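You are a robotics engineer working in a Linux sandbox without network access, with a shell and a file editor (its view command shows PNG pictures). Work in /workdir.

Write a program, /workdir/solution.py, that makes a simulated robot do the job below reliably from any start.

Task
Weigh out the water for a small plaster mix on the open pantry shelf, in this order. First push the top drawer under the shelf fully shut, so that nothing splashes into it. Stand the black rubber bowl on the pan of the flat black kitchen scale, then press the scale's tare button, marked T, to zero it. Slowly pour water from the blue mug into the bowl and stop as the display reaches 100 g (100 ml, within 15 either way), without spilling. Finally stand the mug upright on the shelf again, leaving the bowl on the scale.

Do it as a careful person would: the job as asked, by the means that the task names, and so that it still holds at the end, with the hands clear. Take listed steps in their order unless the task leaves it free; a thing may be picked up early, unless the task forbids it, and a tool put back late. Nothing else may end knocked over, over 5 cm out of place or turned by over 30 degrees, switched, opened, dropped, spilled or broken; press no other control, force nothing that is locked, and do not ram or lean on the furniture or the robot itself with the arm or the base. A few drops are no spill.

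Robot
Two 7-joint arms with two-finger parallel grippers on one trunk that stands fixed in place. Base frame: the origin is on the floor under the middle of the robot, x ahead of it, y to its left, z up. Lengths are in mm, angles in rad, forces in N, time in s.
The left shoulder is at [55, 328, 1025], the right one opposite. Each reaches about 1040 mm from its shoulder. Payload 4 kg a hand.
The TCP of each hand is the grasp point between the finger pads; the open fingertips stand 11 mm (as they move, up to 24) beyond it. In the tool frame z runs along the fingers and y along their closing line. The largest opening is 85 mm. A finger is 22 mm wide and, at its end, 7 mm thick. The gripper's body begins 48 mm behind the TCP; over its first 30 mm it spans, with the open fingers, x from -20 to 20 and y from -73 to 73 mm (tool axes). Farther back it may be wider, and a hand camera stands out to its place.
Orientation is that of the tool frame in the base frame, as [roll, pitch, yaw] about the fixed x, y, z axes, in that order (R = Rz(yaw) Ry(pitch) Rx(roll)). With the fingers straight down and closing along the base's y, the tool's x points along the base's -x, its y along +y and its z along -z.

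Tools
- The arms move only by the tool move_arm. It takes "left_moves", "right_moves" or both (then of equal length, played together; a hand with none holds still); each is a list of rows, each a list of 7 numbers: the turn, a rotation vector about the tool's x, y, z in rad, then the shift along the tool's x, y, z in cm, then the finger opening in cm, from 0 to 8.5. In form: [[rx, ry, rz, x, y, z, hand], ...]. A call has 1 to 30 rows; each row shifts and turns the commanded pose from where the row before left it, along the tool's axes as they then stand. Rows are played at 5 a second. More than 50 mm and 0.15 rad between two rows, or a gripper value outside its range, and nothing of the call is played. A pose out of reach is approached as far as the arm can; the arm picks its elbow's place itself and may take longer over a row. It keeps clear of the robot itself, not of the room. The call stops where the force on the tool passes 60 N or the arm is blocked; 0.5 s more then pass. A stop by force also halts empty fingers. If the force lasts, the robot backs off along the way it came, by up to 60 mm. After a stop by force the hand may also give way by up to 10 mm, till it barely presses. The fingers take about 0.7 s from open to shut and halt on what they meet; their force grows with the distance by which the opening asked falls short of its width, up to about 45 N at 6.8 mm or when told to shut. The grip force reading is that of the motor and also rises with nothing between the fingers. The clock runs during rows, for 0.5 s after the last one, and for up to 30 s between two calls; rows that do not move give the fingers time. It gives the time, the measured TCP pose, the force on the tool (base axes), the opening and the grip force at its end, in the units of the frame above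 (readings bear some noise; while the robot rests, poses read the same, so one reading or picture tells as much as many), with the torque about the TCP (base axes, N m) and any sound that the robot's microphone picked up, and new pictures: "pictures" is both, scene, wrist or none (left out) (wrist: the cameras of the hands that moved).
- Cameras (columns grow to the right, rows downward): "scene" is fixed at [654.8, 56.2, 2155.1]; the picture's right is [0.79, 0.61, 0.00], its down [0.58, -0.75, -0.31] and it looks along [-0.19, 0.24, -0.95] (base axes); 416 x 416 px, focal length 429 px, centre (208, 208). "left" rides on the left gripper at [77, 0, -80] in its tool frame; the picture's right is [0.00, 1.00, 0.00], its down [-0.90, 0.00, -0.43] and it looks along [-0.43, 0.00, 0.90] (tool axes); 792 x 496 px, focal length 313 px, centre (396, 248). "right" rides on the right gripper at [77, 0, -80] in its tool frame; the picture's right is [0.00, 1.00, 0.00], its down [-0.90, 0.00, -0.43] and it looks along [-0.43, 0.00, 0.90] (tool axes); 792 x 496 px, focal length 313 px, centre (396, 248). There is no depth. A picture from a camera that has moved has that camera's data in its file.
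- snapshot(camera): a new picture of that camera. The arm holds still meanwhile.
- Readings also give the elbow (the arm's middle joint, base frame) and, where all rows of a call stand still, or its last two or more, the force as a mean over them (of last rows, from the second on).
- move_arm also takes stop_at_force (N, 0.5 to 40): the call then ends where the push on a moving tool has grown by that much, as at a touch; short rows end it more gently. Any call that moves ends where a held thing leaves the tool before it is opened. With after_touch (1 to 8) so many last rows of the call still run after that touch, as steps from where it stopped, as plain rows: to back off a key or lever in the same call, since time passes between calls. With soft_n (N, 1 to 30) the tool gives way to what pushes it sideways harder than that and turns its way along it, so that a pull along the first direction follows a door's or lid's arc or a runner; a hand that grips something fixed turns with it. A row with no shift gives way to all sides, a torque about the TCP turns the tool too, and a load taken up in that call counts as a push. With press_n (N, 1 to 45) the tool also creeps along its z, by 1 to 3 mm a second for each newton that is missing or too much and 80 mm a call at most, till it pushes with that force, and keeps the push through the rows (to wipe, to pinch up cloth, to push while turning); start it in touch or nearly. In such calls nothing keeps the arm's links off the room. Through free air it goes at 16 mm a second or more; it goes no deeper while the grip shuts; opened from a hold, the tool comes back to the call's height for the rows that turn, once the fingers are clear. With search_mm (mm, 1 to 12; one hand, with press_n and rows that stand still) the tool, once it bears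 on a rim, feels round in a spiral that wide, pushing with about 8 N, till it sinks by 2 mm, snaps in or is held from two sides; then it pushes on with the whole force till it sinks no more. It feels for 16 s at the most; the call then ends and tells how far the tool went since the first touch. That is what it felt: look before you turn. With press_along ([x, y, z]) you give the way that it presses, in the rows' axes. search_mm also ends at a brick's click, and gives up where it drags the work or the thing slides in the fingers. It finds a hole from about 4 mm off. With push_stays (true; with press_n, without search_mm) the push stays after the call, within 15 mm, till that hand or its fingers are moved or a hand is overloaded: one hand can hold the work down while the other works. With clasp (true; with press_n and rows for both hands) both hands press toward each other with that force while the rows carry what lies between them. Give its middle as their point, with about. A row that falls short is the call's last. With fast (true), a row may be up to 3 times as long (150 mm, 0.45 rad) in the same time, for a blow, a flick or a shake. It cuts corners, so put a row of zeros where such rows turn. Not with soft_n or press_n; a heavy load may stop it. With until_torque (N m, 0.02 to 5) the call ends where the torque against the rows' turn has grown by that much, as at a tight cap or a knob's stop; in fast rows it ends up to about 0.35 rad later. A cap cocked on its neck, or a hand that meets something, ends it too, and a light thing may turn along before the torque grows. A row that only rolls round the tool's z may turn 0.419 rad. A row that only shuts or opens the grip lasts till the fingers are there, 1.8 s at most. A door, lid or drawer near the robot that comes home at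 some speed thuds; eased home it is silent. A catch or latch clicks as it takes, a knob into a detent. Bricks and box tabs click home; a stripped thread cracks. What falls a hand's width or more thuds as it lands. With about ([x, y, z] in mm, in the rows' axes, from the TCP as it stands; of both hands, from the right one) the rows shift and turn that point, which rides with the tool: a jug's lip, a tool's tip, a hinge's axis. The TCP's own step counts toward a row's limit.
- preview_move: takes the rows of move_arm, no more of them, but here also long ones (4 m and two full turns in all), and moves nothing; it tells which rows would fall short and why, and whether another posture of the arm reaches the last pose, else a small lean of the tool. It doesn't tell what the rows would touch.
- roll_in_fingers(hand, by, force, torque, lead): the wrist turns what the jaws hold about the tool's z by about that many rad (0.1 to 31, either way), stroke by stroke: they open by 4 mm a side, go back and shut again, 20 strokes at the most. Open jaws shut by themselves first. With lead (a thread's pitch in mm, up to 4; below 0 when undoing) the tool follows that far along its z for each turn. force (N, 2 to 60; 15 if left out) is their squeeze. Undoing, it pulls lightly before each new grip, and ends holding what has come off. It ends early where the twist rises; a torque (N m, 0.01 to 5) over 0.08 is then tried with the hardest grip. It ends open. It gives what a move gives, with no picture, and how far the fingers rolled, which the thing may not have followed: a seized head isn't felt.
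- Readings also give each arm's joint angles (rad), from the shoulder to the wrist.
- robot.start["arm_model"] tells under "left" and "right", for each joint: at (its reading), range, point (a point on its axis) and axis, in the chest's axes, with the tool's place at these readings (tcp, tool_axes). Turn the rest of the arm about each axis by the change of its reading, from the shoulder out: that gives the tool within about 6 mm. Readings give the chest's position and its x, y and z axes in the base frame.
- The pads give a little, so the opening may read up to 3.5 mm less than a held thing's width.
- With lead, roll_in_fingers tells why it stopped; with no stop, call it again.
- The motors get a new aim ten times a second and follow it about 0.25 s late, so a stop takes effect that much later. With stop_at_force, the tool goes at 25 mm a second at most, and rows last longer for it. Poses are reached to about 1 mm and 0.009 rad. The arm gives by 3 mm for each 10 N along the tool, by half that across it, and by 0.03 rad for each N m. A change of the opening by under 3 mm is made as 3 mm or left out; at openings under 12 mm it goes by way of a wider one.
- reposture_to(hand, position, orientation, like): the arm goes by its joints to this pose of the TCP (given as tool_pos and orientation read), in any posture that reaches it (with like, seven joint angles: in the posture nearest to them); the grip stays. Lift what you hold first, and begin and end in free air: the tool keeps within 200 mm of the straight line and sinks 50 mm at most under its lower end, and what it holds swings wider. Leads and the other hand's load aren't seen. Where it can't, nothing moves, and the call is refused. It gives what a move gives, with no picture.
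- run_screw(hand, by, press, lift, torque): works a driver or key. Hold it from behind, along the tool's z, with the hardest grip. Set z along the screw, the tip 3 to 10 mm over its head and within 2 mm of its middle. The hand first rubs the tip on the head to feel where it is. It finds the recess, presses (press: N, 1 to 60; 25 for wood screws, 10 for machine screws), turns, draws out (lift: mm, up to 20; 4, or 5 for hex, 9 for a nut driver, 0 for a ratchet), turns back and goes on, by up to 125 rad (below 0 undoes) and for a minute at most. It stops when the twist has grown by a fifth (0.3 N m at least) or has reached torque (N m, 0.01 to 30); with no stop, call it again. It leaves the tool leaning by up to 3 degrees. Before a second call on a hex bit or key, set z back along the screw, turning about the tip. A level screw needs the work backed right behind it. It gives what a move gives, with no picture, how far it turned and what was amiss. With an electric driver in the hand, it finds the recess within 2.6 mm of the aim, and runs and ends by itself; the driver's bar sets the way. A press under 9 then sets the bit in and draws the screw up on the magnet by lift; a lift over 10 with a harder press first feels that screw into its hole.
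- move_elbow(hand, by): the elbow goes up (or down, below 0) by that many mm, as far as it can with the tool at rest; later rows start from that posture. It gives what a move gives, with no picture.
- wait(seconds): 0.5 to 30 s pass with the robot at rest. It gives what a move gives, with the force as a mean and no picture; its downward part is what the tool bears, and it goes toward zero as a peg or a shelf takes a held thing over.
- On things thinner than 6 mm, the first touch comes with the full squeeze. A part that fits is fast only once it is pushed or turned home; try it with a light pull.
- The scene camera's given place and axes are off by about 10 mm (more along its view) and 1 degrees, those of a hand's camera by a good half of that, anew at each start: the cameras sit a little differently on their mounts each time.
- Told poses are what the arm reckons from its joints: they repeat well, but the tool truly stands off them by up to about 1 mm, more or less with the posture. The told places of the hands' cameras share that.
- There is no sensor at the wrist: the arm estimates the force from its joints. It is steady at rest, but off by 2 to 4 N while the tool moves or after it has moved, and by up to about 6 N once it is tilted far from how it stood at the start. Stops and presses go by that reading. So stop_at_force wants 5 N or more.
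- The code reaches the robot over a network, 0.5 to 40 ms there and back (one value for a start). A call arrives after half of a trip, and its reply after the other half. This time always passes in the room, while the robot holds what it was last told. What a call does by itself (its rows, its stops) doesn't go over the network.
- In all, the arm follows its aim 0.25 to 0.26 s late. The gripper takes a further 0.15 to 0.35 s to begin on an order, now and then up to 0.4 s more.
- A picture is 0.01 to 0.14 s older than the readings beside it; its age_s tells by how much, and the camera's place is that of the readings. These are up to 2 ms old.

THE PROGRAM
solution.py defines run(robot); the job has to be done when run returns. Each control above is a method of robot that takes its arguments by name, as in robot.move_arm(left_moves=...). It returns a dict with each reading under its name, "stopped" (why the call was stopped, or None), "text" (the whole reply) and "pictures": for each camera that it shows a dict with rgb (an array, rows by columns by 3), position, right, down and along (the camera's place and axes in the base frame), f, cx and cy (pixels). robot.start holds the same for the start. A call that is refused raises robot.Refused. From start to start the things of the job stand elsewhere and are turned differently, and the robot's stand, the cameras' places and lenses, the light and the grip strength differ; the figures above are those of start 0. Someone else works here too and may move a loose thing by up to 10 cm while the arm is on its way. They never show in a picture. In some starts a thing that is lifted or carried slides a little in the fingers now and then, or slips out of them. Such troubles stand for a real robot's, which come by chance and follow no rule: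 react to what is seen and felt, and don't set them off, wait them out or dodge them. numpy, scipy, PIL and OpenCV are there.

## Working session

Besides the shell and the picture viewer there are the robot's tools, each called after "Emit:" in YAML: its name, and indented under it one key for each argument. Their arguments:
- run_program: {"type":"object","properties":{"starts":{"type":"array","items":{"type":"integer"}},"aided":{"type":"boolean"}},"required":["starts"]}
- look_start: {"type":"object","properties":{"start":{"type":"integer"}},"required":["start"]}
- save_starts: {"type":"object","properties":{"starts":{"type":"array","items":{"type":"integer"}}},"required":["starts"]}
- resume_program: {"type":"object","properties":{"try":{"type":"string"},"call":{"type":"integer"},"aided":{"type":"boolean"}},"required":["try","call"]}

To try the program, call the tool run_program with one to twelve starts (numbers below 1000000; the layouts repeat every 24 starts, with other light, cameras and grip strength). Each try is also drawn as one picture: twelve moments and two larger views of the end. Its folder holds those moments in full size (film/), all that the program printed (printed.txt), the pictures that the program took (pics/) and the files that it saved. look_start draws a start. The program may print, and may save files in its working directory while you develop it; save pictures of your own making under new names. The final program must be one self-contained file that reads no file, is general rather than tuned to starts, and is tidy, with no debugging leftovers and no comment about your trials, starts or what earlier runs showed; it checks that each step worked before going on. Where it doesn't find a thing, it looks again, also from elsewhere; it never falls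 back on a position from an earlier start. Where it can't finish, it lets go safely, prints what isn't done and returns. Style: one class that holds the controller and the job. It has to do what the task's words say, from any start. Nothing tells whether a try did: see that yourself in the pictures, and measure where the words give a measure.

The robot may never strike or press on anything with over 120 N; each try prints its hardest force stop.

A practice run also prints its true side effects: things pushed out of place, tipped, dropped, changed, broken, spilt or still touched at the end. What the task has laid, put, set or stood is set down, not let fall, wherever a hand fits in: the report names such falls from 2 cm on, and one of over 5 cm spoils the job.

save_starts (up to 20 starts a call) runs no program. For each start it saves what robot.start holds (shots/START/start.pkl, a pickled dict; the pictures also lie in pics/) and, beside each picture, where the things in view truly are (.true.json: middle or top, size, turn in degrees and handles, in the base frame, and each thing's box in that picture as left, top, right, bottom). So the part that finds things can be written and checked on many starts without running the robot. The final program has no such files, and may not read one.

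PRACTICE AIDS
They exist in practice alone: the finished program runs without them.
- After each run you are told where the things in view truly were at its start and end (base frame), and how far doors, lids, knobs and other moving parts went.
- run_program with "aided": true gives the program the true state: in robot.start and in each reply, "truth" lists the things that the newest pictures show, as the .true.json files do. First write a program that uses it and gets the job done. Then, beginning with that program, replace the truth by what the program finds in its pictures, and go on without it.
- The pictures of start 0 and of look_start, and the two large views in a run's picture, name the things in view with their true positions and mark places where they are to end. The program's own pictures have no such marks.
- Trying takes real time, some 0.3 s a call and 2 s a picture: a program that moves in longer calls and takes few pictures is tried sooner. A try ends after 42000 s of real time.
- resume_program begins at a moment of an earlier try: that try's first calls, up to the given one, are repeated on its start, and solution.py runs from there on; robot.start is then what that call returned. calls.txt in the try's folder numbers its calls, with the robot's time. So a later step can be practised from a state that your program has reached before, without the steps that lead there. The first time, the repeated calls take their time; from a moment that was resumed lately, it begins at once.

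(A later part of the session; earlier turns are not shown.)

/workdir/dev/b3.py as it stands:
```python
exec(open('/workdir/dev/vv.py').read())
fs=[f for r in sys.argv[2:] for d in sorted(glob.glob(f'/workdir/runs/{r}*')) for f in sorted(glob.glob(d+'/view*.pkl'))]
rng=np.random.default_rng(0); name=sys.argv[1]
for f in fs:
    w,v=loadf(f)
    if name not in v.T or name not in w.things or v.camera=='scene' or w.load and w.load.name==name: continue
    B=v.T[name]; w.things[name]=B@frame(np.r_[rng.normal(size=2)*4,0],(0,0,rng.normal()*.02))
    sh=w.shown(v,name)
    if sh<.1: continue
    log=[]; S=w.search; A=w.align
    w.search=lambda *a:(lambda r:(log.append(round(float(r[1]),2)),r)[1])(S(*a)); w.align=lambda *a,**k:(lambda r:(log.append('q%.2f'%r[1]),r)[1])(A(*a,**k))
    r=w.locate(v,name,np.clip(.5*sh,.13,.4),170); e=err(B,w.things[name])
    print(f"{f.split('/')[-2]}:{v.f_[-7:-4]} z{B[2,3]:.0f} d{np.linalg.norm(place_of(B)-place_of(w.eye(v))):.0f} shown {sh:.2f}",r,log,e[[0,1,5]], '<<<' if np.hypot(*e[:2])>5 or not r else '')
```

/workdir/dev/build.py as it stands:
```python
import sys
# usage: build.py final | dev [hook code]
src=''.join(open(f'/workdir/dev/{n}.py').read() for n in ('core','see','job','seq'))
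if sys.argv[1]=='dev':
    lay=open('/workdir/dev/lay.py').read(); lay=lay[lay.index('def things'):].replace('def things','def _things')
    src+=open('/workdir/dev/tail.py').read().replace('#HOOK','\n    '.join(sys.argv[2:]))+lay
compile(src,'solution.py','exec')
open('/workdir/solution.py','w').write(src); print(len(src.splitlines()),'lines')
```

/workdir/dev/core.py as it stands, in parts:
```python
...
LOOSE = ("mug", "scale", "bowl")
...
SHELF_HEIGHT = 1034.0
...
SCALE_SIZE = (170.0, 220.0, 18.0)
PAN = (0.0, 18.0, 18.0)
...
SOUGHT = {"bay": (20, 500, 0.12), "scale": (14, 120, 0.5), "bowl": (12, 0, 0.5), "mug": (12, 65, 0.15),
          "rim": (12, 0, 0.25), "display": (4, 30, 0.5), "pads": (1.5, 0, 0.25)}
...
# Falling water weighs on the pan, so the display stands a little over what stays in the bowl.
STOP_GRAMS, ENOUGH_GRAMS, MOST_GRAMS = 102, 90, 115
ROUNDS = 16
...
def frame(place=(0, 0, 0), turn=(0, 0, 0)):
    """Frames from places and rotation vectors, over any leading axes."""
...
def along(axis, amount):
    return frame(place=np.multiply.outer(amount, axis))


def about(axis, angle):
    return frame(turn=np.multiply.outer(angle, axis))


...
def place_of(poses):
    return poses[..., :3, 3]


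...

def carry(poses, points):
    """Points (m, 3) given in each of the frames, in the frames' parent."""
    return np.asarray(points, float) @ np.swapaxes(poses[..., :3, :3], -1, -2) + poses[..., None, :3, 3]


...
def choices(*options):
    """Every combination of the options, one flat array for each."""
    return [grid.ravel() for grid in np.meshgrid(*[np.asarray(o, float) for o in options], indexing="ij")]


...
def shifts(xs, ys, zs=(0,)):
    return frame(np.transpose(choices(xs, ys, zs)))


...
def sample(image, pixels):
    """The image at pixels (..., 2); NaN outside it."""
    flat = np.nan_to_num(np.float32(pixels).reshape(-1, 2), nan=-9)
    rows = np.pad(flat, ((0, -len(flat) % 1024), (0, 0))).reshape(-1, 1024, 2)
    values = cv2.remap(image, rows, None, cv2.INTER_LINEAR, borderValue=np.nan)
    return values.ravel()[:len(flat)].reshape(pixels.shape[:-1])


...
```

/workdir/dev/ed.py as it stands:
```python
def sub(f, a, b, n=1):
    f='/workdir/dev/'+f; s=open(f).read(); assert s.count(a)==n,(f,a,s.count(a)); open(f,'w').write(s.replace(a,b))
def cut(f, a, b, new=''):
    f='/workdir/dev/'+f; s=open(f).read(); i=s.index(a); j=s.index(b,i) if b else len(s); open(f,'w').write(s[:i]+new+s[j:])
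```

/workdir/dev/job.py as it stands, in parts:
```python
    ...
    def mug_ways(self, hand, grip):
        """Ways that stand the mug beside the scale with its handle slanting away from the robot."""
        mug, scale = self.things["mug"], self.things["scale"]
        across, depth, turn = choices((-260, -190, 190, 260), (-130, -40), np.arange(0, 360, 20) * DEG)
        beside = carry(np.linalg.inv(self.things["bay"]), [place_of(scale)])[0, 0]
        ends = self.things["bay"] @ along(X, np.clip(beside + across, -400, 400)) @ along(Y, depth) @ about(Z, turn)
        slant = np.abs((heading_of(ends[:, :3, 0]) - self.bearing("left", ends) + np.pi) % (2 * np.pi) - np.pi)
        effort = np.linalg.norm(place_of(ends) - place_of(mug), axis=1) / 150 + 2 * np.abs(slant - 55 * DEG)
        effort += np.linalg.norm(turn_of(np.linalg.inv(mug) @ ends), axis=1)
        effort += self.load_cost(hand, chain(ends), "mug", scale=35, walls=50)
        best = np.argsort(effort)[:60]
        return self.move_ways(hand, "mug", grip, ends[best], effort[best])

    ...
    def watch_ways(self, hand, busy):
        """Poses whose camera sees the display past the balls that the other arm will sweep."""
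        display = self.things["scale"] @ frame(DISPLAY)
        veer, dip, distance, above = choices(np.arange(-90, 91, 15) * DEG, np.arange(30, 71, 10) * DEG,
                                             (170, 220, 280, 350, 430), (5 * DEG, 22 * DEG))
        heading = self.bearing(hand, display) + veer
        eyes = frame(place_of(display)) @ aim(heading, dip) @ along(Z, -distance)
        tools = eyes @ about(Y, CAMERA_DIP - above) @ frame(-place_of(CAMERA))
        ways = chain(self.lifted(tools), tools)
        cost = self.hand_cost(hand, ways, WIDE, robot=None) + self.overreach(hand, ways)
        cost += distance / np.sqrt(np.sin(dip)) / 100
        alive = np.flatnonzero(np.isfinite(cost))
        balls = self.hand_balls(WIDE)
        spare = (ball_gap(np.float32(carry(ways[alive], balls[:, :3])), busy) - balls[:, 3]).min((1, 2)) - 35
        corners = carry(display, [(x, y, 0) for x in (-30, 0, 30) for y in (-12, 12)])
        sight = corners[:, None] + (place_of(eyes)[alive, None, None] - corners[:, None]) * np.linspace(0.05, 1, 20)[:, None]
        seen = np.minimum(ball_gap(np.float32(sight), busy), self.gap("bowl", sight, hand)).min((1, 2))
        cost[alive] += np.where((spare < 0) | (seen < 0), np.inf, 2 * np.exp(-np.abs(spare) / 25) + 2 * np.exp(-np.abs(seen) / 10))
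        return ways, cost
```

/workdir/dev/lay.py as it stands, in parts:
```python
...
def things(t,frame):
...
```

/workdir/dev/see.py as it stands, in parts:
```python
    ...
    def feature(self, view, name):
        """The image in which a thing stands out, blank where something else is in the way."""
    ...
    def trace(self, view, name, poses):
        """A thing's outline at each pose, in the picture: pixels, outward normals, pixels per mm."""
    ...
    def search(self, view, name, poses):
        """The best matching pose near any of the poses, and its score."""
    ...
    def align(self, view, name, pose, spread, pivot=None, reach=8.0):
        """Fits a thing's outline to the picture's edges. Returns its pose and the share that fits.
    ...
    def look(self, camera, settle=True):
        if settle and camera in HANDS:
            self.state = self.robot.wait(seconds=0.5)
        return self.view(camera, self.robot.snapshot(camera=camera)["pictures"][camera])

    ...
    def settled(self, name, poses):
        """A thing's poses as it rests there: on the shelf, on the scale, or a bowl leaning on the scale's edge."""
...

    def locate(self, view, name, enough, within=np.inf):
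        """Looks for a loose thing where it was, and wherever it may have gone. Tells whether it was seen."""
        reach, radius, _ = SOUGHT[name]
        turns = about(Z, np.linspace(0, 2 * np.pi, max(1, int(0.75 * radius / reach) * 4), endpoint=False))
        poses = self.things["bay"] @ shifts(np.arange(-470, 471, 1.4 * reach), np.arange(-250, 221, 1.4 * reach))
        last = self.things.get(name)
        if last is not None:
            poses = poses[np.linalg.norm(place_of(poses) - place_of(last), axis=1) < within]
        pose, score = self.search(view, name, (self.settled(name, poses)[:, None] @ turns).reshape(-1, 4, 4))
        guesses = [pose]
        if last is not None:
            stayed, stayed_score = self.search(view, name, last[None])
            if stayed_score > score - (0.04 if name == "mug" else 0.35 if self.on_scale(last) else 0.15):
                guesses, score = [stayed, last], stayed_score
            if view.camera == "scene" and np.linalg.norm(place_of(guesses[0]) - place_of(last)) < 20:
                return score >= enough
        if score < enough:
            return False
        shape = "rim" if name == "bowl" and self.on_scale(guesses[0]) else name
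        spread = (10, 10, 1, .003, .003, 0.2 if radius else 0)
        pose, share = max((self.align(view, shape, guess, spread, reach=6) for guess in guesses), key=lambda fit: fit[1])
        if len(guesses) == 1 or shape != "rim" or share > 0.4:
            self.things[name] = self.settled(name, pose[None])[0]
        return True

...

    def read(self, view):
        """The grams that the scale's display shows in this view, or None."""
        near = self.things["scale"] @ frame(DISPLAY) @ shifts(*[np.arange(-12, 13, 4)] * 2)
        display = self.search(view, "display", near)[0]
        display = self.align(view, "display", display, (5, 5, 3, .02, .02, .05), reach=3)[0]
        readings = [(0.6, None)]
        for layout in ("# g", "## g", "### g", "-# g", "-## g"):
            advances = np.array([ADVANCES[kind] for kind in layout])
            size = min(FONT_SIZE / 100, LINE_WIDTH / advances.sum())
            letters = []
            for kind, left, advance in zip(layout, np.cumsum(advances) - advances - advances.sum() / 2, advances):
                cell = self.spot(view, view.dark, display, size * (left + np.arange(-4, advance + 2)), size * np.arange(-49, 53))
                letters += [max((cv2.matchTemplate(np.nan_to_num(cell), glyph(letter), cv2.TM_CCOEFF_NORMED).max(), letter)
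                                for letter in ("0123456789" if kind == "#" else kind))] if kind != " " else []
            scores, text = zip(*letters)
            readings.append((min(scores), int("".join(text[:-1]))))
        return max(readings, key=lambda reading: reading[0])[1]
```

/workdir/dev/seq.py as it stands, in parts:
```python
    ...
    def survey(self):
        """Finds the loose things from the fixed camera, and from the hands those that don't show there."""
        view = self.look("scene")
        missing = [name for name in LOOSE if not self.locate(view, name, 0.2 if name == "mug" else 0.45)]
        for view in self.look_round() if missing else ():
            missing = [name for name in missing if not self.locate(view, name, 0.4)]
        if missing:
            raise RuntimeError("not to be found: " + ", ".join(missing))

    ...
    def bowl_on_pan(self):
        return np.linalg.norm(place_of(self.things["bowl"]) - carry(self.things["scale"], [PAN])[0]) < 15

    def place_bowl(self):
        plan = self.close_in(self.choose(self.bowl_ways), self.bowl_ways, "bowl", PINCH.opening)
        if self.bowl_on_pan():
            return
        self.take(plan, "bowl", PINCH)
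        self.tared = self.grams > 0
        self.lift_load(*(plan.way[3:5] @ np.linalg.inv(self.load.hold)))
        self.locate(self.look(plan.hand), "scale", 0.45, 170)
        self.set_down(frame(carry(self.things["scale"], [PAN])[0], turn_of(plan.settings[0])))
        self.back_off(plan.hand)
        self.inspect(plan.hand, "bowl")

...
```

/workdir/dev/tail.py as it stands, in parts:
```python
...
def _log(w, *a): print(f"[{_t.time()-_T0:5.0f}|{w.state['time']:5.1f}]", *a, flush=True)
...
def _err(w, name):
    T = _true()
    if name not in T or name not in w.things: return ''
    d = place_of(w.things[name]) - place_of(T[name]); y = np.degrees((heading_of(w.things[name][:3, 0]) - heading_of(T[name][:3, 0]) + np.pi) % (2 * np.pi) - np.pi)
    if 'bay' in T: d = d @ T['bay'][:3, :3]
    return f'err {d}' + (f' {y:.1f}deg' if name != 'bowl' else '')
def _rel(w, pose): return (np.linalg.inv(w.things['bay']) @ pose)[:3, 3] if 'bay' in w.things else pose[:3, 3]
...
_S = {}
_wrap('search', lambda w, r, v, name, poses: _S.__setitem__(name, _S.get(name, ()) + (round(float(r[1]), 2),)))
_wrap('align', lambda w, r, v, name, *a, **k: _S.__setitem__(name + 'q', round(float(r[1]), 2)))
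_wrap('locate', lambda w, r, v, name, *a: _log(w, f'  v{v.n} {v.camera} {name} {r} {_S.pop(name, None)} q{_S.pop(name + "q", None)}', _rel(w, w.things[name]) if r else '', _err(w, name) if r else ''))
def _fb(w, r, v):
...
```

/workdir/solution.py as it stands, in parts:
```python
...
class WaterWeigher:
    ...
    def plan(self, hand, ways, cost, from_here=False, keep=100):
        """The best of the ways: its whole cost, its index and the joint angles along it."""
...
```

```bash
cd /workdir; python3 - <<'E'
exec(open('/workdir/dev/ed.py').read())
cut('see.py','    def locate(self','    def read(self','''    def locate(self, view, name, enough=None, within=170.0):
        """Looks for a loose thing where it was, and wherever it may have gone. Tells whether it was seen.

        enough is the least score; left out, it follows from how much of the thing should be in view.
        """
        reach, radius, _ = SOUGHT[name]
        turns = about(Z, np.linspace(0, 2 * np.pi, max(1, int(0.75 * radius / reach) * 4), endpoint=False))
        poses = self.things["bay"] @ shifts(np.arange(-470, 471, 1.4 * reach), np.arange(-250, 221, 1.4 * reach))
        last = self.things.get(name)
        if last is not None:
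            poses = poses[distance(poses, last) < within]
        pose, score = self.search(view, name, (self.settled(name, poses)[:, None] @ turns).reshape(-1, 4, 4))
        guesses = [pose]
        if last is not None:
            near, near_score = self.search(view, name, last[None])
            if near_score > score - (0.04 if name == "mug" else 0.35 if on_scale(last) else 0.15):
                guesses, score = [last, near], near_score
        if score < (enough or np.clip(0.5 * self.shown(view, name), 0.13, 0.4)):
            return False
        shape = "rim" if name == "bowl" and on_scale(guesses[0]) else name
        fits = [self.align(view, shape, guess, (10, 10, 1, .003, .003, 0.2 if radius else 0), reach=6) for guess in guesses]
        pose, share = max(fits, key=lambda fit: fit[1] - distance(fit[0], guesses[0]) / 200)
        coarse = view.camera == "scene" or (shape == "rim" and share < 0.4)
        if not coarse or last is None or distance(pose, last) > 25:
            self.things[name] = self.settled(name, pose[None])[0]
        return True

    def shown(self, view, name):
        """The share of a thing's outline that should be in view."""
        middles, _, _, lines = self.trace(view, name, self.things[name][None])
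        return np.isfinite(sample(self.feature(view, name), middles)).sum() / np.isfinite(lines.sum((2, 3))).sum()

    def inspect(self, hand, name):
        """Takes a close look at a thing, and notes whatever else shows clearly."""
        view = self.look(hand)
        bay, share = self.align(view, "bay", self.things["bay"], (3, 3, 0, 0, 0, .003), reach=16)
        if share > 0.25:
            self.things["bay"] = bay
        if name not in [other for other in LOOSE if self.locate(view, other, None if other == name else 0.6)]:
            raise RuntimeError(f"the {name} is not where it was")
        return view

''')
sub('core.py','''def carry(poses, points):''','''def distance(poses, others):
    return np.linalg.norm(place_of(poses) - place_of(others), axis=-1)


def on_scale(pose):
    return pose[2, 3] > SHELF_HEIGHT + SCALE_SIZE[2] - 1


def carry(poses, points):''')
sub('seq.py','self.locate(view, name, 0.2 if name == "mug" else 0.45)]','self.locate(view, name, 0.2 if name == "mug" else 0.4, np.inf)]')
sub('seq.py','self.locate(view, name, 0.4)]','self.locate(view, name, 0.4, np.inf)]')
sub('seq.py','self.locate(self.look(plan.hand), "scale", 0.45, 170)','self.locate(self.look(plan.hand), "scale")')
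sub('seq.py','np.linalg.norm(place_of(self.things["bowl"]) - carry(self.things["scale"], [PAN])[0]) < 15','distance(self.things["bowl"], self.things["scale"] @ frame(PAN)) < 18')
sub('job.py','''        veer, dip, distance, above = choices(''','''        veer, dip, away, above = choices(''')
sub('job.py','along(Z, -distance)','along(Z, -away)')
sub('job.py','cost += distance / np.sqrt','cost += away / np.sqrt')
sub('job.py','np.linalg.norm(place_of(ends) - place_of(mug), axis=1) / 150','distance(ends, mug) / 150')
sub('core.py','STOP_GRAMS, ENOUGH_GRAMS, MOST_GRAMS = 102, 90, 115','STOP_GRAMS, ENOUGH_GRAMS = 102, 90')
sub('tail.py',"""_S.__setitem__(name + 'q', round(float(r[1]), 2)))""","""_S.__setitem__({'rim': 'bowl'}.get(name, name) + 'q', round(float(r[1]), 2)))""")
sub('tail.py',"""lambda w, r, v, name, *a: _log(w, f'  v{v.n} {v.camera} {name} {r} {_S.pop(name, None)} q{_S.pop(name + "q", None)}', _rel(w, w.things[name]) if r else '', _err(w, name) if r else ''))""",
"""lambda w, r, v, name, *a: (lambda t: (r or not a or a[0] != 0.6) and _log(w, t, _rel(w, w.things[name]) if r else '', _err(w, name) if r else ''))(f'  v{v.n} {v.camera} {name} {r} {_S.pop(name, None)} q{_S.pop(name + "q", None)}'))""")
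E
python3 dev/b3.py scale 012 | grep '<<<' & python3 dev/b3.py bowl 012 | grep '<<<' > /tmp/b.txt; wait; cat /tmp/b.txt; python3 dev/b3.py mug 012; python3 dev/dry.py 2 10
```

```text
012_start15:009 z1034 d353 shown 0.17 True [0.24, 0.18, 'q0.17', 'q0.17'] [-11.8  -2.4   0.3] <<<
012_start3:014 z1034 d370 shown 0.33 True [0.31, 0.31, 'q0.26', 'q0.25'] [-10.    0.9  -0.4] <<<
012_start15:020 z1052 d327 shown 0.35 True [0.33, 0.33, 'q0.19', 'q0.29'] [-5.7  1.  -0.7] <<<
012_start15:022 z1052 d511 shown 0.59 True [0.55, 0.42, 'q0.23', 'q0.23'] [ 1.4  5.3 -0. ] <<<
012_start15:024 z1052 d325 shown 0.30 True [0.32, 0.32, 'q0.15', 'q0.27'] [-9.5  4.9  0.4] <<<
012_start3:017 z1052 d268 shown 0.86 True [0.86, 0.85, 'q0.40', 'q0.48'] [-0.7  5.4 -0.3] <<<
012_start3:021 z1052 d265 shown 0.75 True [0.6, 0.62, 'q0.31', 'q0.27'] [6.6 3.7 1.2] <<<
012_start0:015 z1034 d373 shown 0.12 False [0.03, 0.09] [-2.9 -2.2 -0.4] <<<
012_start0:026 z1034 d368 shown 0.34 True [0.27, 0.27, 'q0.30', 'q0.31'] [  1.7  -0.7 -18.7] 
012_start0:028 z1034 d364 shown 0.14 True [0.16, 0.16, 'q0.16', 'q0.16'] [ 2.7 -1.2  0.3] 
012_start0:039 z1034 d321 shown 0.27 True [0.23, 0.25, 'q0.25', 'q0.25'] [ 2.8 -0.4 -4. ] 
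012_start0:050 z1034 d378 shown 0.22 True [0.25, 0.25, 'q0.22', 'q0.22'] [-0.1  0.2  3.2] 
012_start15:010 z1034 d326 shown 0.26 True [0.28, 0.15, 'q0.14'] [ 11.3 -23.2 -95.9] <<<
012_start15:011 z1034 d374 shown 0.74 True [0.73, 0.74, 'q0.57', 'q0.59'] [ 3.3 -4.3  5. ] <<<
012_start15:013 z1034 d369 shown 0.69 True [0.65, 0.65, 'q0.44', 'q0.44'] [ 2.3 -4.1  4.9] 
012_start15:014 z1034 d306 shown 0.20 True [0.25, 0.2, 'q0.25'] [   2.5   -2.7 -102.2] 
012_start15:015 z1034 d368 shown 0.65 True [0.61, 0.61, 'q0.47', 'q0.46'] [ 2.5 -4.1  5. ] 
012_start15:017 z1034 d271 shown 1.00 True [0.76, 0.77, 'q0.81', 'q0.82'] [ 2.6 -0.4  2.2] 
012_start15:018 z1034 d230 shown 1.00 True [0.85, 0.83, 'q0.75', 'q0.75'] [ 3.  -0.3  1.9] 
012_start3:017 z1034 d565 shown 0.29 True [0.26, 0.26, 'q0.26', 'q0.26'] [ 11.    8.7 -12.3] <<<
012_start3:023 z1034 d287 shown 1.00 True [0.73, 0.73, 'q0.69', 'q0.70'] [ 2.  -0.5  8.3] 
012_start3:024 z1034 d197 shown 1.00 True [0.63, 0.63, 'q0.76', 'q0.77'] [ 1.5 -0.4  5.6] 
===== 2
the display last showed 103 g
draw:r1.4 bowl:l1.4 bowl:l1.1 tare:l1.1 tare:l0.9 pour:l7.4 pour:l6.8 watc:r3.3 | setbacks 0 calls 120 t 237 wall 44 robot 84 cpu 6 
===== 10
the display last showed 105 g
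draw:r1.3 bowl:l2.8 bowl:l2.5 tare:l1.3 tare:l1.0 pour:NONE mug_:l7.2 mug_:l7.3 pour:l12.6 pour:l11.8 watc:r3.5 | setbacks 0 calls 157 t 308 wall 25 robot 69 cpu 6 
```

```bash
cd /workdir; python3 dev/build.py dev
```

```text
1421 lines
```

Emit:
run_program:
  starts: [0,1,4,5,6,7,8,9,10,11,13,23]
  aided: true

```text
start 0: the program ran to its end; ended at 284 s after 181 calls; force stops 0; side effects: none; picture: runs/013_start0/film.png
truly, at the start (base frame, mm): top pantry drawer middle [532.0, 483.0, 805.0], slid to 100.0 (shut 0.0, open 430.0); rubber bowl middle [841.0, 180.0, 1064.0], turned 175.0 degrees; kitchen scale pan top [606.0, 424.0, 1052.0], turned -45.0 degrees; kitchen scale tare button middle [571.0, 311.0, 1053.0], slid to -0.0 (shut 0.0, open 2.0); mug middle [346.0, 488.0, 1081.0], turned 157.0 degrees; pantry shelf top [577.0, 548.0, 1034.0], turned -45.0 degrees; kitchen scale middle [593.0, 411.0, 1043.0], turned -45.0 degrees
truly, at the end (base frame, mm): top pantry drawer middle [603.0, 554.0, 805.0], slid to -0.0 (shut 0.0, open 430.0); rubber bowl middle [602.0, 425.0, 1082.0], turned 163.0 degrees; kitchen scale pan top [606.0, 424.0, 1052.0], turned -45.0 degrees; kitchen scale tare button middle [571.0, 311.0, 1053.0], slid to -0.0 (shut 0.0, open 2.0); mug middle [345.0, 488.0, 1081.0], turned 158.0 degrees; pantry shelf top [577.0, 548.0, 1034.0], turned -45.0 degrees; kitchen scale middle [593.0, 411.0, 1043.0], turned -45.0 degrees
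truly, parts that move: top pantry drawer slides from 0 (shut) to 430 (open) mm: 100 at the start, -0 to 100 on the way, -0 at the end; kitchen scale tare button slides from 0 (shut) to 2 (open) mm: -0 at the start, -0 to 0.9 on the way, -0 at the end
  1.3]), 35, np.float64(34.8))
[  961|223.9]   v32 READ 0 (1.0,) tilt 39.3
[  971|223.9]   v33 gauge 0.29 [ 0.3 -0.1  1.3] [-0.  0.  0.] w 79.2 (array([-2.4, -0.3,  2.2]), 39, np.float64(39.6))
[ 1071|225.6]   v34 READ 0 (1.0,) tilt 43.3
[ 1081|225.6]   v35 gauge 0.29 [-0.2  0.5 -1.3] [-0.  0. -0.] w 79.2 (array([-2.2, -0.6,  2.4]), 43, np.float64(43.4))
[ 1187|227.4]   v36 READ 0 (1.0,) tilt 46.8
[ 1200|227.4]   v37 gauge 0.31 [ 0.3 -0.5  1. ] [0. 0. 0.] w 79.2 (array([-1.7,  0.5,  1.6]), 47, np.float64(46.7))
[ 1337|228.9]   v38 READ 15 (0.98,) tilt 49.9
[ 1354|228.9]   v39 gauge 0.33 [ 0.2 -0.7 -1.1] [0. 0. 0.] w 79.2 (array([-1.4, -0.1,  1.7]), 50, np.float64(50.2))
[ 1500|230.4]   v40 READ 30 (1.0,) tilt 52.7
[ 1518|230.4]   v41 gauge 0.31 [0.1 0.7 0.7] [ 0. -0.  0.] w 79.2 (array([-1.5,  0.8,  1.9]), 52, np.float64(52.6))
[ 1706|232.0]   v42 READ 45 (0.99,) tilt 55.3
[ 1726|232.0]   v43 gauge 0.26 [ 0.7 -0.1 -0.3] [-0. -0.  0.] w 79.2 (array([-2.4,  0.1,  2.2]), 55, np.float64(55.3))
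[ 1873|233.6]   v44 READ 62 (0.99,) tilt 58.0
[ 1890|233.6]   v45 gauge 0.33 [-0.6 -0.   0.1] [-0.  0. -0.] w 79.2 (array([-1.5,  0.5,  1.8]), 58, np.float64(58.0))
[ 2029|235.2]   v46 READ 76 (0.99,) tilt 60.6
[ 2046|235.2]   v47 gauge 0.31 [ 0.4  0.1 -0.4] [-0.  0.  0.] w 79.2 (array([-1.7,  0.4,  1.1]), 60, np.float64(60.7))
[ 2179|236.7]   v48 READ 89 (0.99,) tilt 62.5
[ 2193|236.7]   v49 gauge 0.33 [-0.8 -0.1  0.1] [-0. -0. -0.] w 79.2 (array([-1.3,  0.7,  1. ]), 63, np.float64(62.9))
[ 2320|238.3]   v50 READ 99 (0.98,) tilt 63.6
[ 2336|238.3]   v51 gauge 0.31 [ 0.2  0.3 -0.1] [-0. -0. -0.] w 79.2 (array([-1.7,  0.4,  1. ]), 63, np.float64(63.6))
[ 2467|239.9]   v52 READ 105 (1.0,) tilt 64.4
[ 2680|244.9]   v53 READ 100 (0.98,) tilt 50.4
[ 2680|244.9] == put_back
[ 2808|259.2]   v54 gauge 0.33 [-0.7 -0.3  0.8] [-0.1  0.5  0. ] w 79.2 (array([-0.2, -0.9,  1.9]), 0, np.float64(0.5))
[ 2829|263.6]   v55 gauge 0.36 [-0.9 -0.6 -0.4] [-0.3  0.7  0. ] w 79.2 (array([ 0.1, -0.4,  2.2]), 0, np.float64(0.5))
[ 2839|268.0]   feel left 6 True [-107.  -200.8   71.2] to go 32.4 F [-0.2, -0.9, -2.2] []
[ 2864|283.8] == survey
[ 2866|283.8]   v56 scene mug True (0.65, 0.65) q0.47 [-106.5 -200.5    0. ] err [0.4 0.  0. ] 1.1deg
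[ 2866|283.8]   v56 scene scale True (0.94, 0.94) q0.71 [105.8 -89.7   0. ] err [-0.4 -1.1  0. ] 0.6deg
[ 2866|283.8]   v56 scene bowl True (0.69, 0.53) q0.27 [103.4 -73.5  18. ] err [ 0.6 -1.1  0. ]
the display last showed 100 g
[ 2866|283.8] END setbacks 0

start 1: the program ran to its end; ended at 474 s after 286 calls; force stops 0; side effects: none; picture: runs/013_start1/film.png
truly, at the start (base frame, mm): top pantry drawer middle [868.0, 65.0, 805.0], slid to 100.0 (shut 0.0, open 430.0); rubber bowl middle [750.0, -289.0, 1064.0], turned 15.0 degrees; kitchen scale pan top [878.0, -13.0, 1052.0], turned -90.0 degrees; mug middle [763.0, 302.0, 1081.0], turned 2.0 degrees; pantry shelf top [946.0, 79.0, 1034.0], turned -90.0 degrees
truly, at the end (base frame, mm): top pantry drawer middle [968.0, 65.0, 805.0], slid to -0.0 (shut 0.0, open 430.0); rubber bowl middle [884.0, -18.0, 1082.0], turned 49.0 degrees; kitchen scale pan top [878.0, -13.0, 1052.0], turned -90.0 degrees; mug middle [766.0, 303.0, 1081.0], turned 1.0 degrees; pantry shelf top [946.0, 79.0, 1034.0], turned -90.0 degrees
truly, parts that move: top pantry drawer slides from 0 (shut) to 430 (open) mm: 100 at the start, 0 to 100 on the way, -0 at the end; kitchen scale tare button slides from 0 (shut) to 2 (open) mm: -0 at the start, -0 to 2 on the way, -0 at the end
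] w 77.2 (array([2.2, 0.3, 1.2]), 30, np.float64(29.5))
[  912|414.6]   v44 READ 0 (0.98,) tilt 34.9
[  922|414.6]   v45 gauge 0.31 [-0.1 -0.4  0.3] [-0.  0.  0.] w 77.2 (array([ 2.9, -0.2,  1.6]), 35, np.float64(34.5))
[ 1063|417.0]   v46 READ 0 (0.98,) tilt 39.3
[ 1073|417.0]   v47 gauge 0.34 [-0.2 -0.3  0.5] [ 0. -0. -0.] w 77.2 (array([3. , 0.4, 1.9]), 40, np.float64(39.3))
[ 1165|418.5]   v48 READ 0 (0.99,) tilt 43.3
[ 1176|418.5]   v49 gauge 0.33 [-0.8 -0.1  0.3] [ 0. -0. -0.] w 77.2 (array([3.1, 1. , 1.4]), 44, np.float64(43.2))
[ 1281|420.1]   v50 READ 0 (0.99,) tilt 46.8
[ 1297|420.1]   v51 gauge 0.36 [ 1.   0.5 -1.5] [ 0. -0.  0.] w 77.2 (array([ 3.1, -0. ,  0.6]), 47, np.float64(46.6))
[ 1445|421.7]   v52 READ 15 (0.95,) tilt 49.9
[ 1464|421.7]   v53 gauge 0.34 [-0.8 -1.1  1.2] [-0.  0. -0.] w 77.2 (array([2.7, 0.5, 1. ]), 50, np.float64(49.6))
[ 1676|423.4]   v54 READ 35 (0.98,) tilt 52.7
[ 1699|423.4]   v55 gauge 0.43 [ 0.6  0.7 -0.7] [-0. -0. -0.] w 77.2 (array([2.7, 0.4, 0.6]), 53, np.float64(52.6))
[ 1852|425.1]   v56 READ 49 (0.99,) tilt 55.3
[ 1870|425.1]   v57 gauge 0.41 [0.  0.2 0.2] [-0. -0. -0.] w 77.2 (array([2.4, 0.2, 0.6]), 55, np.float64(54.9))
[ 2035|426.9]   v58 READ 66 (0.95,) tilt 58.0
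[ 2054|426.9]   v59 gauge 0.4 [-0.2 -0.3  0.3] [0. 0. 0.] w 77.2 (array([2.5, 0.9, 1.3]), 58, np.float64(57.6))
[ 2208|428.6]   v60 READ 81 (0.98,) tilt 60.6
[ 2227|428.6]   v61 gauge 0.4 [ 0.1  0.1 -0.3] [ 0.  0. -0.] w 77.2 (array([2.4, 0.6, 0.1]), 61, np.float64(60.4))
[ 2381|430.4]   v62 READ 93 (0.96,) tilt 62.2
[ 2398|430.4]   v63 gauge 0.36 [ 0.4  0.2 -0.2] [-0.  0.  0.] w 77.2 (array([2.9, 0.8, 0.9]), 62, np.float64(61.7))
[ 2624|432.9]   v64 READ 103 (1.0,) tilt 63.0
[ 2815|437.9]   v65 READ 96 (0.97,) tilt 49.0
[ 2815|437.9] == put_back
[ 2862|445.0]   v66 gauge 0.38 [ 0.2 -0.1 -0.1] [-0.2 -0.3 -0. ] w 77.2 (array([ 1.2, -0.8,  2.7]), 1, np.float64(0.2))
[ 2899|452.4]   v67 gauge 0.33 [ 0.2  0.2 -0.4] [ 0.1 -0.  -0. ] w 77.2 (array([ 1.4, -0.3,  2.1]), 1, np.float64(0.6))
[ 2907|456.9]   feel left 6 True [-217.5 -208.    51.1] to go 32.2 F [-2.6, -1.3, -0.4] []
[ 2927|473.6] == survey
[ 2929|473.6]   v68 scene mug True (0.62, 0.62) q0.54 [-218.7 -209.9    0. ] err [-0.3  2.5  0. ] -0.8deg
[ 2929|473.6]   v68 scene scale True (0.8, 0.79) q0.62 [ 97.1 -97.4   0. ] err [0.1 1.2 0. ] 0.6deg
[ 2929|473.6]   v68 scene bowl True (0.66, 0.45) q0.31 [108.7 -67.1  18. ] err [6.8 7.4 0. ]
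the display last showed 96 g
[ 2929|473.6] END setbacks 2

start 4: the program ran to its end; ended at 510 s after 321 calls; force stops 0; side effects: none; picture: runs/013_start4/film.png
truly, at the start (base frame, mm): top pantry drawer middle [718.0, 65.0, 805.0], slid to 100.0 (shut 0.0, open 430.0); rubber bowl middle [775.0, -295.0, 1064.0], turned -156.0 degrees; kitchen scale pan top [728.0, -115.0, 1052.0], turned -90.0 degrees; mug middle [683.0, 153.0, 1081.0], turned -168.0 degrees; pantry shelf top [796.0, 79.0, 1034.0], turned -90.0 degrees; kitchen scale middle [710.0, -115.0, 1043.0], turned -90.0 degrees
truly, at the end (base frame, mm): top pantry drawer middle [818.0, 65.0, 805.0], slid to -0.0 (shut 0.0, open 430.0); rubber bowl middle [726.0, -115.0, 1082.0], turned -124.0 degrees; kitchen scale pan top [728.0, -115.0, 1052.0], turned -90.0 degrees; kitchen scale tare button middle [624.0, -170.0, 1053.0], slid to -0.0 (shut 0.0, open 2.0); mug middle [685.0, 154.0, 1081.0], turned -163.0 degrees; pantry shelf top [796.0, 79.0, 1034.0], turned -90.0 degrees
truly, parts that move: top pantry drawer slides from 0 (shut) to 430 (open) mm: 100 at the start, 0 to 100 on the way, -0 at the end; kitchen scale tare button slides from 0 (shut) to 2 (open) mm: -0 at the start, -0 to 0.9 on the way, -0 at the end
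12.5]   v64 READ None (0.86,) tilt 64.6
[ 2655|412.5]   v65 READ None (0.87,) tilt 64.6
[ 2671|412.5]   v66 READ None (0.86,) tilt 64.6
setback: the display can't be read
[ 2671|412.5] == put_back
[ 2935|426.5]   v67 gauge 0.48 [-1.9 -0.5 -2.5] [ 0.2  0.6 -0. ] w 78.0 (array([-3.6,  0.3,  3.7]), 3, np.float64(0.5))
[ 2947|431.8]   v68 gauge 0.5 [-1.3 -0.  -0.5] [ 0.1  0.6 -0. ] w 78.0 (array([-3.2,  0. ,  2.7]), 3, np.float64(0.5))
[ 2955|436.4]   feel right 6 True [-77.5 -92.7  72.8] to go 32.8 F [1.4, 1.2, -3.5] []
[ 2979|456.6] == survey
[ 2982|456.6]   v69 scene mug True (0.62, 0.62) q0.65 [-78.1 -90.1   0. ] err [ 3.7 -2.9  0. ] -8.8deg
[ 2983|456.6]   v69 scene scale True (0.91, 0.9) q0.67 [191.  -81.5   0. ] err [-1.8 -0.7  0. ] -0.1deg
[ 2983|456.6]   v69 scene bowl True (0.67, 0.65) q0.35 [189.3 -67.8  18. ] err [-3.5 -3.   0. ]
[ 2983|456.6] == pour
[ 2985|456.6] PLAN watch_ways left 5.5 [  37.2 -364.4  134. ] veer -0 dip 36 []
[ 2985|456.6] PLAN pour_ways right 13.0 [-78.1 -90.1  70. ] veer -12 dip 40 [40, 18]
[ 3003|469.4]   v70 right mug True (0.72, 0.72) q0.75 [-80.8 -89.5   0. ] err [ 1.2 -2.4  0. ] -1.0deg
[ 3004|469.4]   bay 0.32 err [ 0.4 -2.5  0. ] 0.1deg
[ 3004|469.4] PLAN watch_ways left 5.8 [  36.8 -364.4  134. ] veer -0 dip 36 []
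[ 3004|469.4] PLAN pour_ways right 13.9 [-80.8 -89.5  70. ] veer 0 dip 40 [40, 3]
[ 3010|474.5]   feel right 12 False [ -51.7 -128.3  111.7] to go 1.4 F [0.9, 0.0, -1.3] []
[ 3013|475.6]   v71 right mug True (0.73, 0.74) q0.78 [-80.4 -89.2   0. ] err [ 1.7 -2.1  0. ] 1.5deg
[ 3013|475.6]   bay 0.23 err [ 0.4 -2.5  0. ] 0.1deg
[ 3019|480.1]   feel right 10 False [-81.6 -89.   69.6] to go 1.3 F [0.5, 0.6, -1.7] []
[ 3021|481.7]   grip right 78.4 26.6
[ 3021|481.7] PLAN watch_ways left 6.7 [  -0.9 -412.7  185.4] veer 0 dip 36 []
[ 3035|488.3]   v72 left scale True (0.65, 0.65) q0.44 [192.2 -80.    0. ] err [-0.3  1.   0. ] -0.1deg
[ 3035|488.3]   bay 0.03 err [ 0.4 -2.5  0. ] 0.1deg
[ 3035|488.3]   v72 READ 98 (0.99,) tilt 0.0
[ 3035|488.3] == put_back
[ 3043|492.2]   feel right 6 True [-81.1 -88.6  71. ] to go 31.0 F [1.3, 1.0, -3.5] []
[ 3065|510.0] == survey
[ 3067|510.0]   v73 scene mug True (0.6, 0.6) q0.53 [-81.4 -88.3   0. ] err [ 0.7 -1.2  0. ] 1.4deg
[ 3068|510.0]   v73 scene scale True (0.9, 0.9) q0.69 [192.2 -80.    0. ] err [-0.3  1.   0. ] -0.1deg
[ 3068|510.0]   v73 scene bowl True (0.6, 0.57) q0.38 [189.1 -67.9  18. ] err [-3.5 -3.   0. ]
the display last showed 98 g
[ 3068|510.0] END setbacks 4

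start 5: the program ran to its end; ended at 332 s after 215 calls; force stops 0; side effects: spilled 5 ml or g; something was spilt; picture: runs/013_start5/film.png
truly, at the start (base frame, mm): top pantry drawer middle [718.0, 15.0, 805.0], slid to 100.0 (shut 0.0, open 430.0); rubber bowl middle [784.0, -47.0, 1064.0], turned -169.0 degrees; kitchen scale pan top [728.0, 149.0, 1052.0], turned -90.0 degrees; mug middle [791.0, 441.0, 1081.0], turned -50.0 degrees; pantry shelf top [796.0, 29.0, 1034.0], turned -90.0 degrees; kitchen scale middle [710.0, 149.0, 1043.0], turned -90.0 degrees
truly, at the end (base frame, mm): top pantry drawer middle [818.0, 15.0, 805.0], slid to -0.0 (shut 0.0, open 430.0); rubber bowl middle [729.0, 155.0, 1082.0], turned -153.0 degrees; kitchen scale pan top [728.0, 149.0, 1052.0], turned -90.0 degrees; kitchen scale tare button middle [624.0, 94.0, 1053.0], slid to -0.0 (shut 0.0, open 2.0); mug middle [793.0, 441.0, 1081.0], turned -51.0 degrees; pantry shelf top [796.0, 29.0, 1034.0], turned -90.0 degrees
truly, parts that move: top pantry drawer slides from 0 (shut) to 430 (open) mm: 100 at the start, -0 to 100 on the way, -0 at the end; kitchen scale tare button slides from 0 (shut) to 2 (open) mm: -0 at the start, -0 to 2 on the way, -0 at the end
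  v41 gauge 0.5 [-0.4 -0.7 -0.1] [0. 0. 0.] w 78.0 (array([0.5, 1. , 0.8]), 52, np.float64(52.4))
[ 1668|245.6]   v42 READ 43 (0.95,) tilt 55.3
[ 1690|245.6]   v43 gauge 0.46 [ 0.   0.6 -0.1] [-0. -0. -0.] w 78.0 (array([1.1, 1.4, 1.4]), 55, np.float64(55.0))
[ 1863|247.4]   v44 READ 61 (0.96,) tilt 58.0
[ 1882|247.4]   v45 gauge 0.41 [ 0.1 -0.2 -0.2] [0. 0. 0.] w 78.0 (array([0.1, 0.8, 1.1]), 57, np.float64(57.6))
[ 2034|249.0]   v46 READ 77 (0.94,) tilt 60.6
[ 2051|249.0]   v47 gauge 0.41 [ 0.1 -0.2  0.2] [-0. -0. -0.] w 78.0 (array([0.4, 0.9, 1.1]), 60, np.float64(60.3))
[ 2191|250.6]   v48 READ 89 (0.93,) tilt 62.5
[ 2207|250.6]   v49 gauge 0.5 [-0.1  0.4  0.1] [0. 0. 0.] w 78.0 (array([0.6, 1.2, 1.5]), 62, np.float64(62.1))
[ 2337|252.2]   v50 READ 96 (0.92,) tilt 63.5
[ 2355|252.2]   v51 gauge 0.48 [-0.1 -0.1  0.1] [-0.  0.  0.] w 78.0 (array([0.2, 1.1, 0.6]), 63, np.float64(63.2))
[ 2454|253.8]   v52 READ 92 (0.92,) tilt 64.3
[ 2466|253.8]   v53 gauge 0.46 [0.1 0.3 0. ] [-0. -0. -0.] w 78.0 (array([0.2, 1.3, 1.1]), 64, np.float64(64.1))
[ 2550|255.3]   v54 READ 97 (0.91,) tilt 65.1
[ 2561|255.3]   v55 gauge 0.48 [-0.2 -0.3 -0.4] [ 0.  0. -0.] w 78.0 (array([0.6, 1.3, 0.8]), 64, np.float64(64.6))
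[ 2641|256.9]   v56 READ 101 (0.97,) tilt 65.8
[ 2652|256.9]   v57 gauge 0.46 [ 0.2 -0.3  0.2] [0. 0. 0.] w 78.0 (array([0.4, 1.6, 0.8]), 65, np.float64(65.6))
[ 2729|258.5]   v58 READ 105 (0.96,) tilt 66.6
[ 2904|265.1]   v59 READ 108 (0.96,) tilt 52.6
[ 2904|265.1] == put_back
[ 2962|273.9]   v60 gauge 0.46 [ 0.8  0.7 -0.3] [ 0.2 -0.1  0.1] w 78.0 (array([-0.6, -0.8,  1.3]), 1, np.float64(0.4))
[ 2981|280.3]   v61 gauge 0.41 [-0.4  0.4  0. ] [ 0.2 -0.1  0.1] w 78.0 (array([ 0.2, -0.6,  1.6]), 1, np.float64(0.3))
[ 2989|284.8]   feel left 6 True [-421.4  -15.9   50.6] to go 31.2 F [2.8, 0.1, -4.6] []
[ 3015|303.5] == survey
[ 3017|303.5]   v62 scene mug True (0.56, 0.56) q0.5 [-422.   -18.4    0. ] err [0.1 0.5 0. ] 0.4deg
[ 3017|303.5]   v62 scene scale True (0.91, 0.92) q0.69 [-118.6  -85.2    0. ] err [-4.1  0.7  0. ] 1.9deg
[ 3017|303.5]   v62 scene bowl False (0.5, 0.38) qNone  
[ 3018|303.5] PLAN lookout_ways left 0.4 [ -75.  -373.9  292.1] veer 30 dip 33 []
[ 3036|318.1] PLAN lookout_ways right 0.6 [  75.  -373.9  292.1] veer -40 dip 33 []
[ 3055|331.9]   v63 left bowl False (0.56, 0.36) qNone  
[ 3055|331.9]   v64 right bowl True (0.5, 0.43) q0.52 [-127.9  -62.3   18. ] err [-7.2  4.8  0. ]
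the display last showed 108 g
[ 3055|331.9] END setbacks 0

start 6: the program ran to its end; ended at 342 s after 199 calls; force stops 0; side effects: mug tipped; spilled 202 ml or g; something was spilt; picture: runs/013_start6/film.png
truly, at the start (base frame, mm): top pantry drawer middle [718.0, 15.0, 805.0], slid to 100.0 (shut 0.0, open 430.0); rubber bowl middle [721.0, -205.0, 1064.0], turned -171.0 degrees; kitchen scale pan top [858.0, 30.0, 1052.0], turned -90.0 degrees; mug middle [955.0, 212.0, 1081.0], turned -79.0 degrees; pantry shelf top [796.0, 29.0, 1034.0], turned -90.0 degrees
truly, at the end (base frame, mm): top pantry drawer middle [818.0, 15.0, 805.0], slid to -0.0 (shut 0.0, open 430.0); rubber bowl middle [855.0, 27.0, 1082.0], turned -164.0 degrees; kitchen scale pan top [858.0, 30.0, 1052.0], turned -90.0 degrees; kitchen scale tare button middle [754.0, -25.0, 1053.0], slid to -0.0 (shut 0.0, open 2.0); mug middle [968.0, 212.0, 1065.0], turned 1.0 degrees; pantry shelf top [796.0, 29.0, 1034.0], turned -90.0 degrees
truly, parts that move: top pantry drawer slides from 0 (shut) to 430 (open) mm: 100 at the start, -0 to 100 on the way, -0 at the end; kitchen scale tare button slides from 0 (shut) to 2 (open) mm: -0 at the start, -0 to 2 on the way, -0 at the end
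_ways None
setback: no way to the mug
[  771|327.2] == survey
[  778|327.2]   v36 scene mug True (0.65, 0.64) q0.37 [-192.2  164.     0. ] err [-3.9 15.1 31. ] -131.0deg
[  779|327.2]   v36 scene scale True (0.96, 0.97) q0.71 [-7.6 42.2  0. ] err [-1.4  1.6  0. ] 0.5deg
[  779|327.2]   v36 scene bowl True (0.77, 0.76) q0.33 [-4.  54.6 18. ] err [-0.9 -1.   0. ]
[  779|327.2] == pour
[  779|327.2] PLAN pour_ways None
[  779|327.2] PLAN mug_ways None
[  779|327.2] PLAN mug_ways None
setback: no way to the mug
[  779|327.2] == survey
[  786|327.2]   v37 scene mug True (0.65, 0.65) q0.37 [-192.2  164.     0. ] err [-3.9 15.1 31. ] -131.0deg
[  787|327.2]   v37 scene scale True (0.96, 0.97) q0.74 [-7.6 42.2  0. ] err [-1.4  1.6  0. ] 0.5deg
[  787|327.2]   v37 scene bowl True (0.78, 0.76) q0.31 [-4.  54.6 18. ] err [-0.9 -1.   0. ]
[  787|327.2] == pour
[  787|327.2] PLAN pour_ways None
[  787|327.2] PLAN mug_ways None
[  787|327.2] PLAN mug_ways None
setback: no way to the mug
[  787|327.2] == survey
[  794|327.2]   v38 scene mug True (0.64, 0.64) q0.4 [-192.2  164.     0. ] err [-3.9 15.1 31. ] -131.0deg
[  795|327.2]   v38 scene scale True (0.97, 0.96) q0.78 [-7.6 42.2  0. ] err [-1.4  1.6  0. ] 0.5deg
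[  795|327.2]   v38 scene bowl True (0.78, 0.75) q0.35 [-4.  54.6 18. ] err [-0.9 -1.   0. ]
[  795|327.2] == pour
[  795|327.2] PLAN pour_ways None
[  795|327.2] PLAN mug_ways None
[  795|327.2] PLAN mug_ways None
setback: no way to the mug
[  795|327.2] == survey
[  802|327.2]   v39 scene mug True (0.65, 0.65) q0.37 [-192.2  164.     0. ] err [-3.9 15.1 31. ] -131.0deg
[  803|327.2]   v39 scene scale True (0.97, 0.97) q0.78 [-7.6 42.2  0. ] err [-1.4  1.6  0. ] 0.5deg
[  803|327.2]   v39 scene bowl True (0.76, 0.75) q0.33 [-4.  54.6 18. ] err [-0.9 -1.   0. ]
[  803|327.2] == pour
[  803|327.2] PLAN pour_ways None
[  803|327.2] PLAN mug_ways None
[  803|327.2] PLAN mug_ways None
setback: no way to the mug
[  803|327.2] == survey
[  810|327.2]   v40 scene mug True (0.64, 0.64) q0.38 [-192.2  164.     0. ] err [-3.9 15.1 31. ] -131.0deg
[  811|327.2]   v40 scene scale True (0.97, 0.97) q0.72 [-7.6 42.2  0. ] err [-1.4  1.6  0. ] 0.5deg
[  811|327.2]   v40 scene bowl True (0.76, 0.75) q0.42 [-4.  54.6 18. ] err [-0.9 -1.   0. ]
[  811|327.2] == pour
[  811|327.2] PLAN pour_ways None
[  811|327.2] PLAN mug_ways None
[  811|327.2] PLAN mug_ways None
setback: no way to the mug
not done: pour 100 g of water
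the display last showed 0 g
[  811|327.2] END setbacks 11

start 7: the program ran to its end; ended at 305 s after 195 calls; force stops 0; side effects: none; picture: runs/013_start7/film.png
truly, at the start (base frame, mm): top pantry drawer middle [718.0, 65.0, 805.0], slid to 100.0 (shut 0.0, open 430.0); rubber bowl middle [603.0, -293.0, 1064.0], turned -119.0 degrees; kitchen scale pan top [728.0, 46.0, 1052.0], turned -90.0 degrees; mug middle [796.0, 497.0, 1081.0], turned 32.0 degrees; pantry shelf top [796.0, 79.0, 1034.0], turned -90.0 degrees
truly, at the end (base frame, mm): top pantry drawer middle [818.0, 65.0, 805.0], slid to -0.0 (shut 0.0, open 430.0); rubber bowl middle [729.0, 47.0, 1082.0], turned -65.0 degrees; kitchen scale pan top [728.0, 46.0, 1052.0], turned -90.0 degrees; kitchen scale tare button middle [624.0, -9.0, 1053.0], slid to -0.0 (shut 0.0, open 2.0); mug middle [793.0, 499.0, 1081.0], turned 38.0 degrees; pantry shelf top [796.0, 79.0, 1034.0], turned -90.0 degrees
truly, parts that move: top pantry drawer slides from 0 (shut) to 430 (open) mm: 100 at the start, -0 to 100 on the way, -0 at the end; kitchen scale tare button slides from 0 (shut) to 2 (open) mm: -0 at the start, -0 to 2 on the way, -0 at the end
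 0 (1.0,) tilt 39.3
[ 1010|222.9]   v33 gauge 0.64 [ 0.  -0.7  0.1] [ 0.  0. -0.] w 76.8 (array([ 1.2, -1.3,  0.6]), 42, np.float64(39.3))
[ 1113|224.6]   v34 READ 0 (1.0,) tilt 43.3
[ 1122|224.6]   v35 gauge 0.67 [ 0.1  0.6 -0.3] [-0.  0.  0.] w 76.8 (array([ 1.3, -1.2,  1.3]), 46, np.float64(43.5))
[ 1236|226.1]   v36 READ 8 (1.0,) tilt 46.8
[ 1251|226.1]   v37 gauge 0.64 [-0.2  0.1 -0. ] [ 0.  0. -0.] w 76.8 (array([ 0.6, -0.7,  1.1]), 49, np.float64(47.0))
[ 1416|227.7]   v38 READ 29 (0.96,) tilt 49.9
[ 1430|227.7]   v39 gauge 0.64 [0.2 0.3 0.4] [-0. -0.  0.] w 76.8 (array([ 1.3, -1.1,  0.8]), 52, np.float64(50.2))
[ 1578|229.2]   v40 READ 45 (1.0,) tilt 52.7
[ 1599|229.2]   v41 gauge 0.61 [ 0.1 -0.5 -0.2] [0. 0. 0.] w 76.8 (array([ 1.1, -0.7,  0.7]), 55, np.float64(52.8))
[ 1774|230.7]   v42 READ 60 (0.96,) tilt 55.3
[ 1792|230.7]   v43 gauge 0.58 [-0.   0.   0.3] [-0. -0. -0.] w 76.8 (array([ 0.3, -0.9,  0.5]), 58, np.float64(55.2))
[ 1934|232.3]   v44 READ 76 (0.98,) tilt 58.0
[ 1950|232.3]   v45 gauge 0.64 [-0.   0.4  0.1] [ 0.  0. -0.] w 76.8 (array([ 1.1, -1.1,  0.1]), 61, np.float64(58.2))
[ 2085|233.8]   v46 READ 90 (0.98,) tilt 59.9
[ 2100|233.8]   v47 gauge 0.64 [ 0.2 -0.4 -0.3] [0. 0. 0.] w 76.8 (array([ 0.1, -0.4,  0.7]), 62, np.float64(59.8))
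[ 2227|235.3]   v48 READ 99 (0.98,) tilt 60.9
[ 2241|235.3]   v49 gauge 0.67 [-0.2  0.3  0.2] [-0.  0.  0.] w 76.8 (array([ 0.4, -0.9, -0.1]), 63, np.float64(61.0))
[ 2379|236.9]   v50 READ 106 (0.96,) tilt 61.7
[ 2622|242.5]   v51 READ 100 (0.96,) tilt 47.7
[ 2622|242.5] == put_back
[ 2743|251.1]   v52 gauge 0.56 [ 0.2 -0.1 -0.5] [-0.  -0.1 -0. ] w 76.8 (array([ 1.6, -0.6,  2.4]), 3, np.float64(0.4))
[ 2911|260.9]   v53 gauge 0.53 [-0.1  0.4  0.3] [ 0.   0.2 -0. ] w 76.8 (array([0.9, 1.1, 2.6]), 3, np.float64(0.3))
[ 2920|265.3]   feel left 6 True [-408.2  -18.1   53.2] to go 34.0 F [0.2, -0.8, 2.4] []
[ 2942|280.1] == survey
[ 2944|280.1]   v54 scene mug True (0.57, 0.57) q0.53 [-408.1  -18.4    0. ] err [-1.5  2.3  0. ] -5.8deg
[ 2944|280.1]   v54 scene scale True (0.94, 0.94) q0.81 [ 32.9 -89.1   0. ] err [-1.7  0.1  0. ] 0.4deg
[ 2944|280.1]   v54 scene bowl False (0.34, 0.14) qNone  
[ 2944|280.1] PLAN lookout_ways left 0.4 [ -75.  -373.9  292.1] veer 26 dip 33 []
[ 2960|291.2] PLAN lookout_ways right 0.8 [  75.  -373.9  292.1] veer -43 dip 33 []
[ 2980|305.3]   v55 left bowl True (0.59, 0.42) q0.52 [ 33.8 -67.7  18. ] err [0.1 2.4 0. ]
the display last showed 100 g
[ 2980|305.3] END setbacks 0

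start 8: the program ran to its end; ended at 308 s after 201 calls; force stops 0; side effects: none; picture: runs/013_start8/film.png
truly, at the start (base frame, mm): top pantry drawer middle [718.0, 65.0, 805.0], slid to 100.0 (shut 0.0, open 430.0); rubber bowl middle [905.0, -253.0, 1064.0], turned -78.0 degrees; kitchen scale pan top [728.0, -64.0, 1052.0], turned -90.0 degrees; mug middle [878.0, 275.0, 1081.0], turned 142.0 degrees; pantry shelf top [796.0, 79.0, 1034.0], turned -90.0 degrees; kitchen scale middle [710.0, -64.0, 1043.0], turned -90.0 degrees
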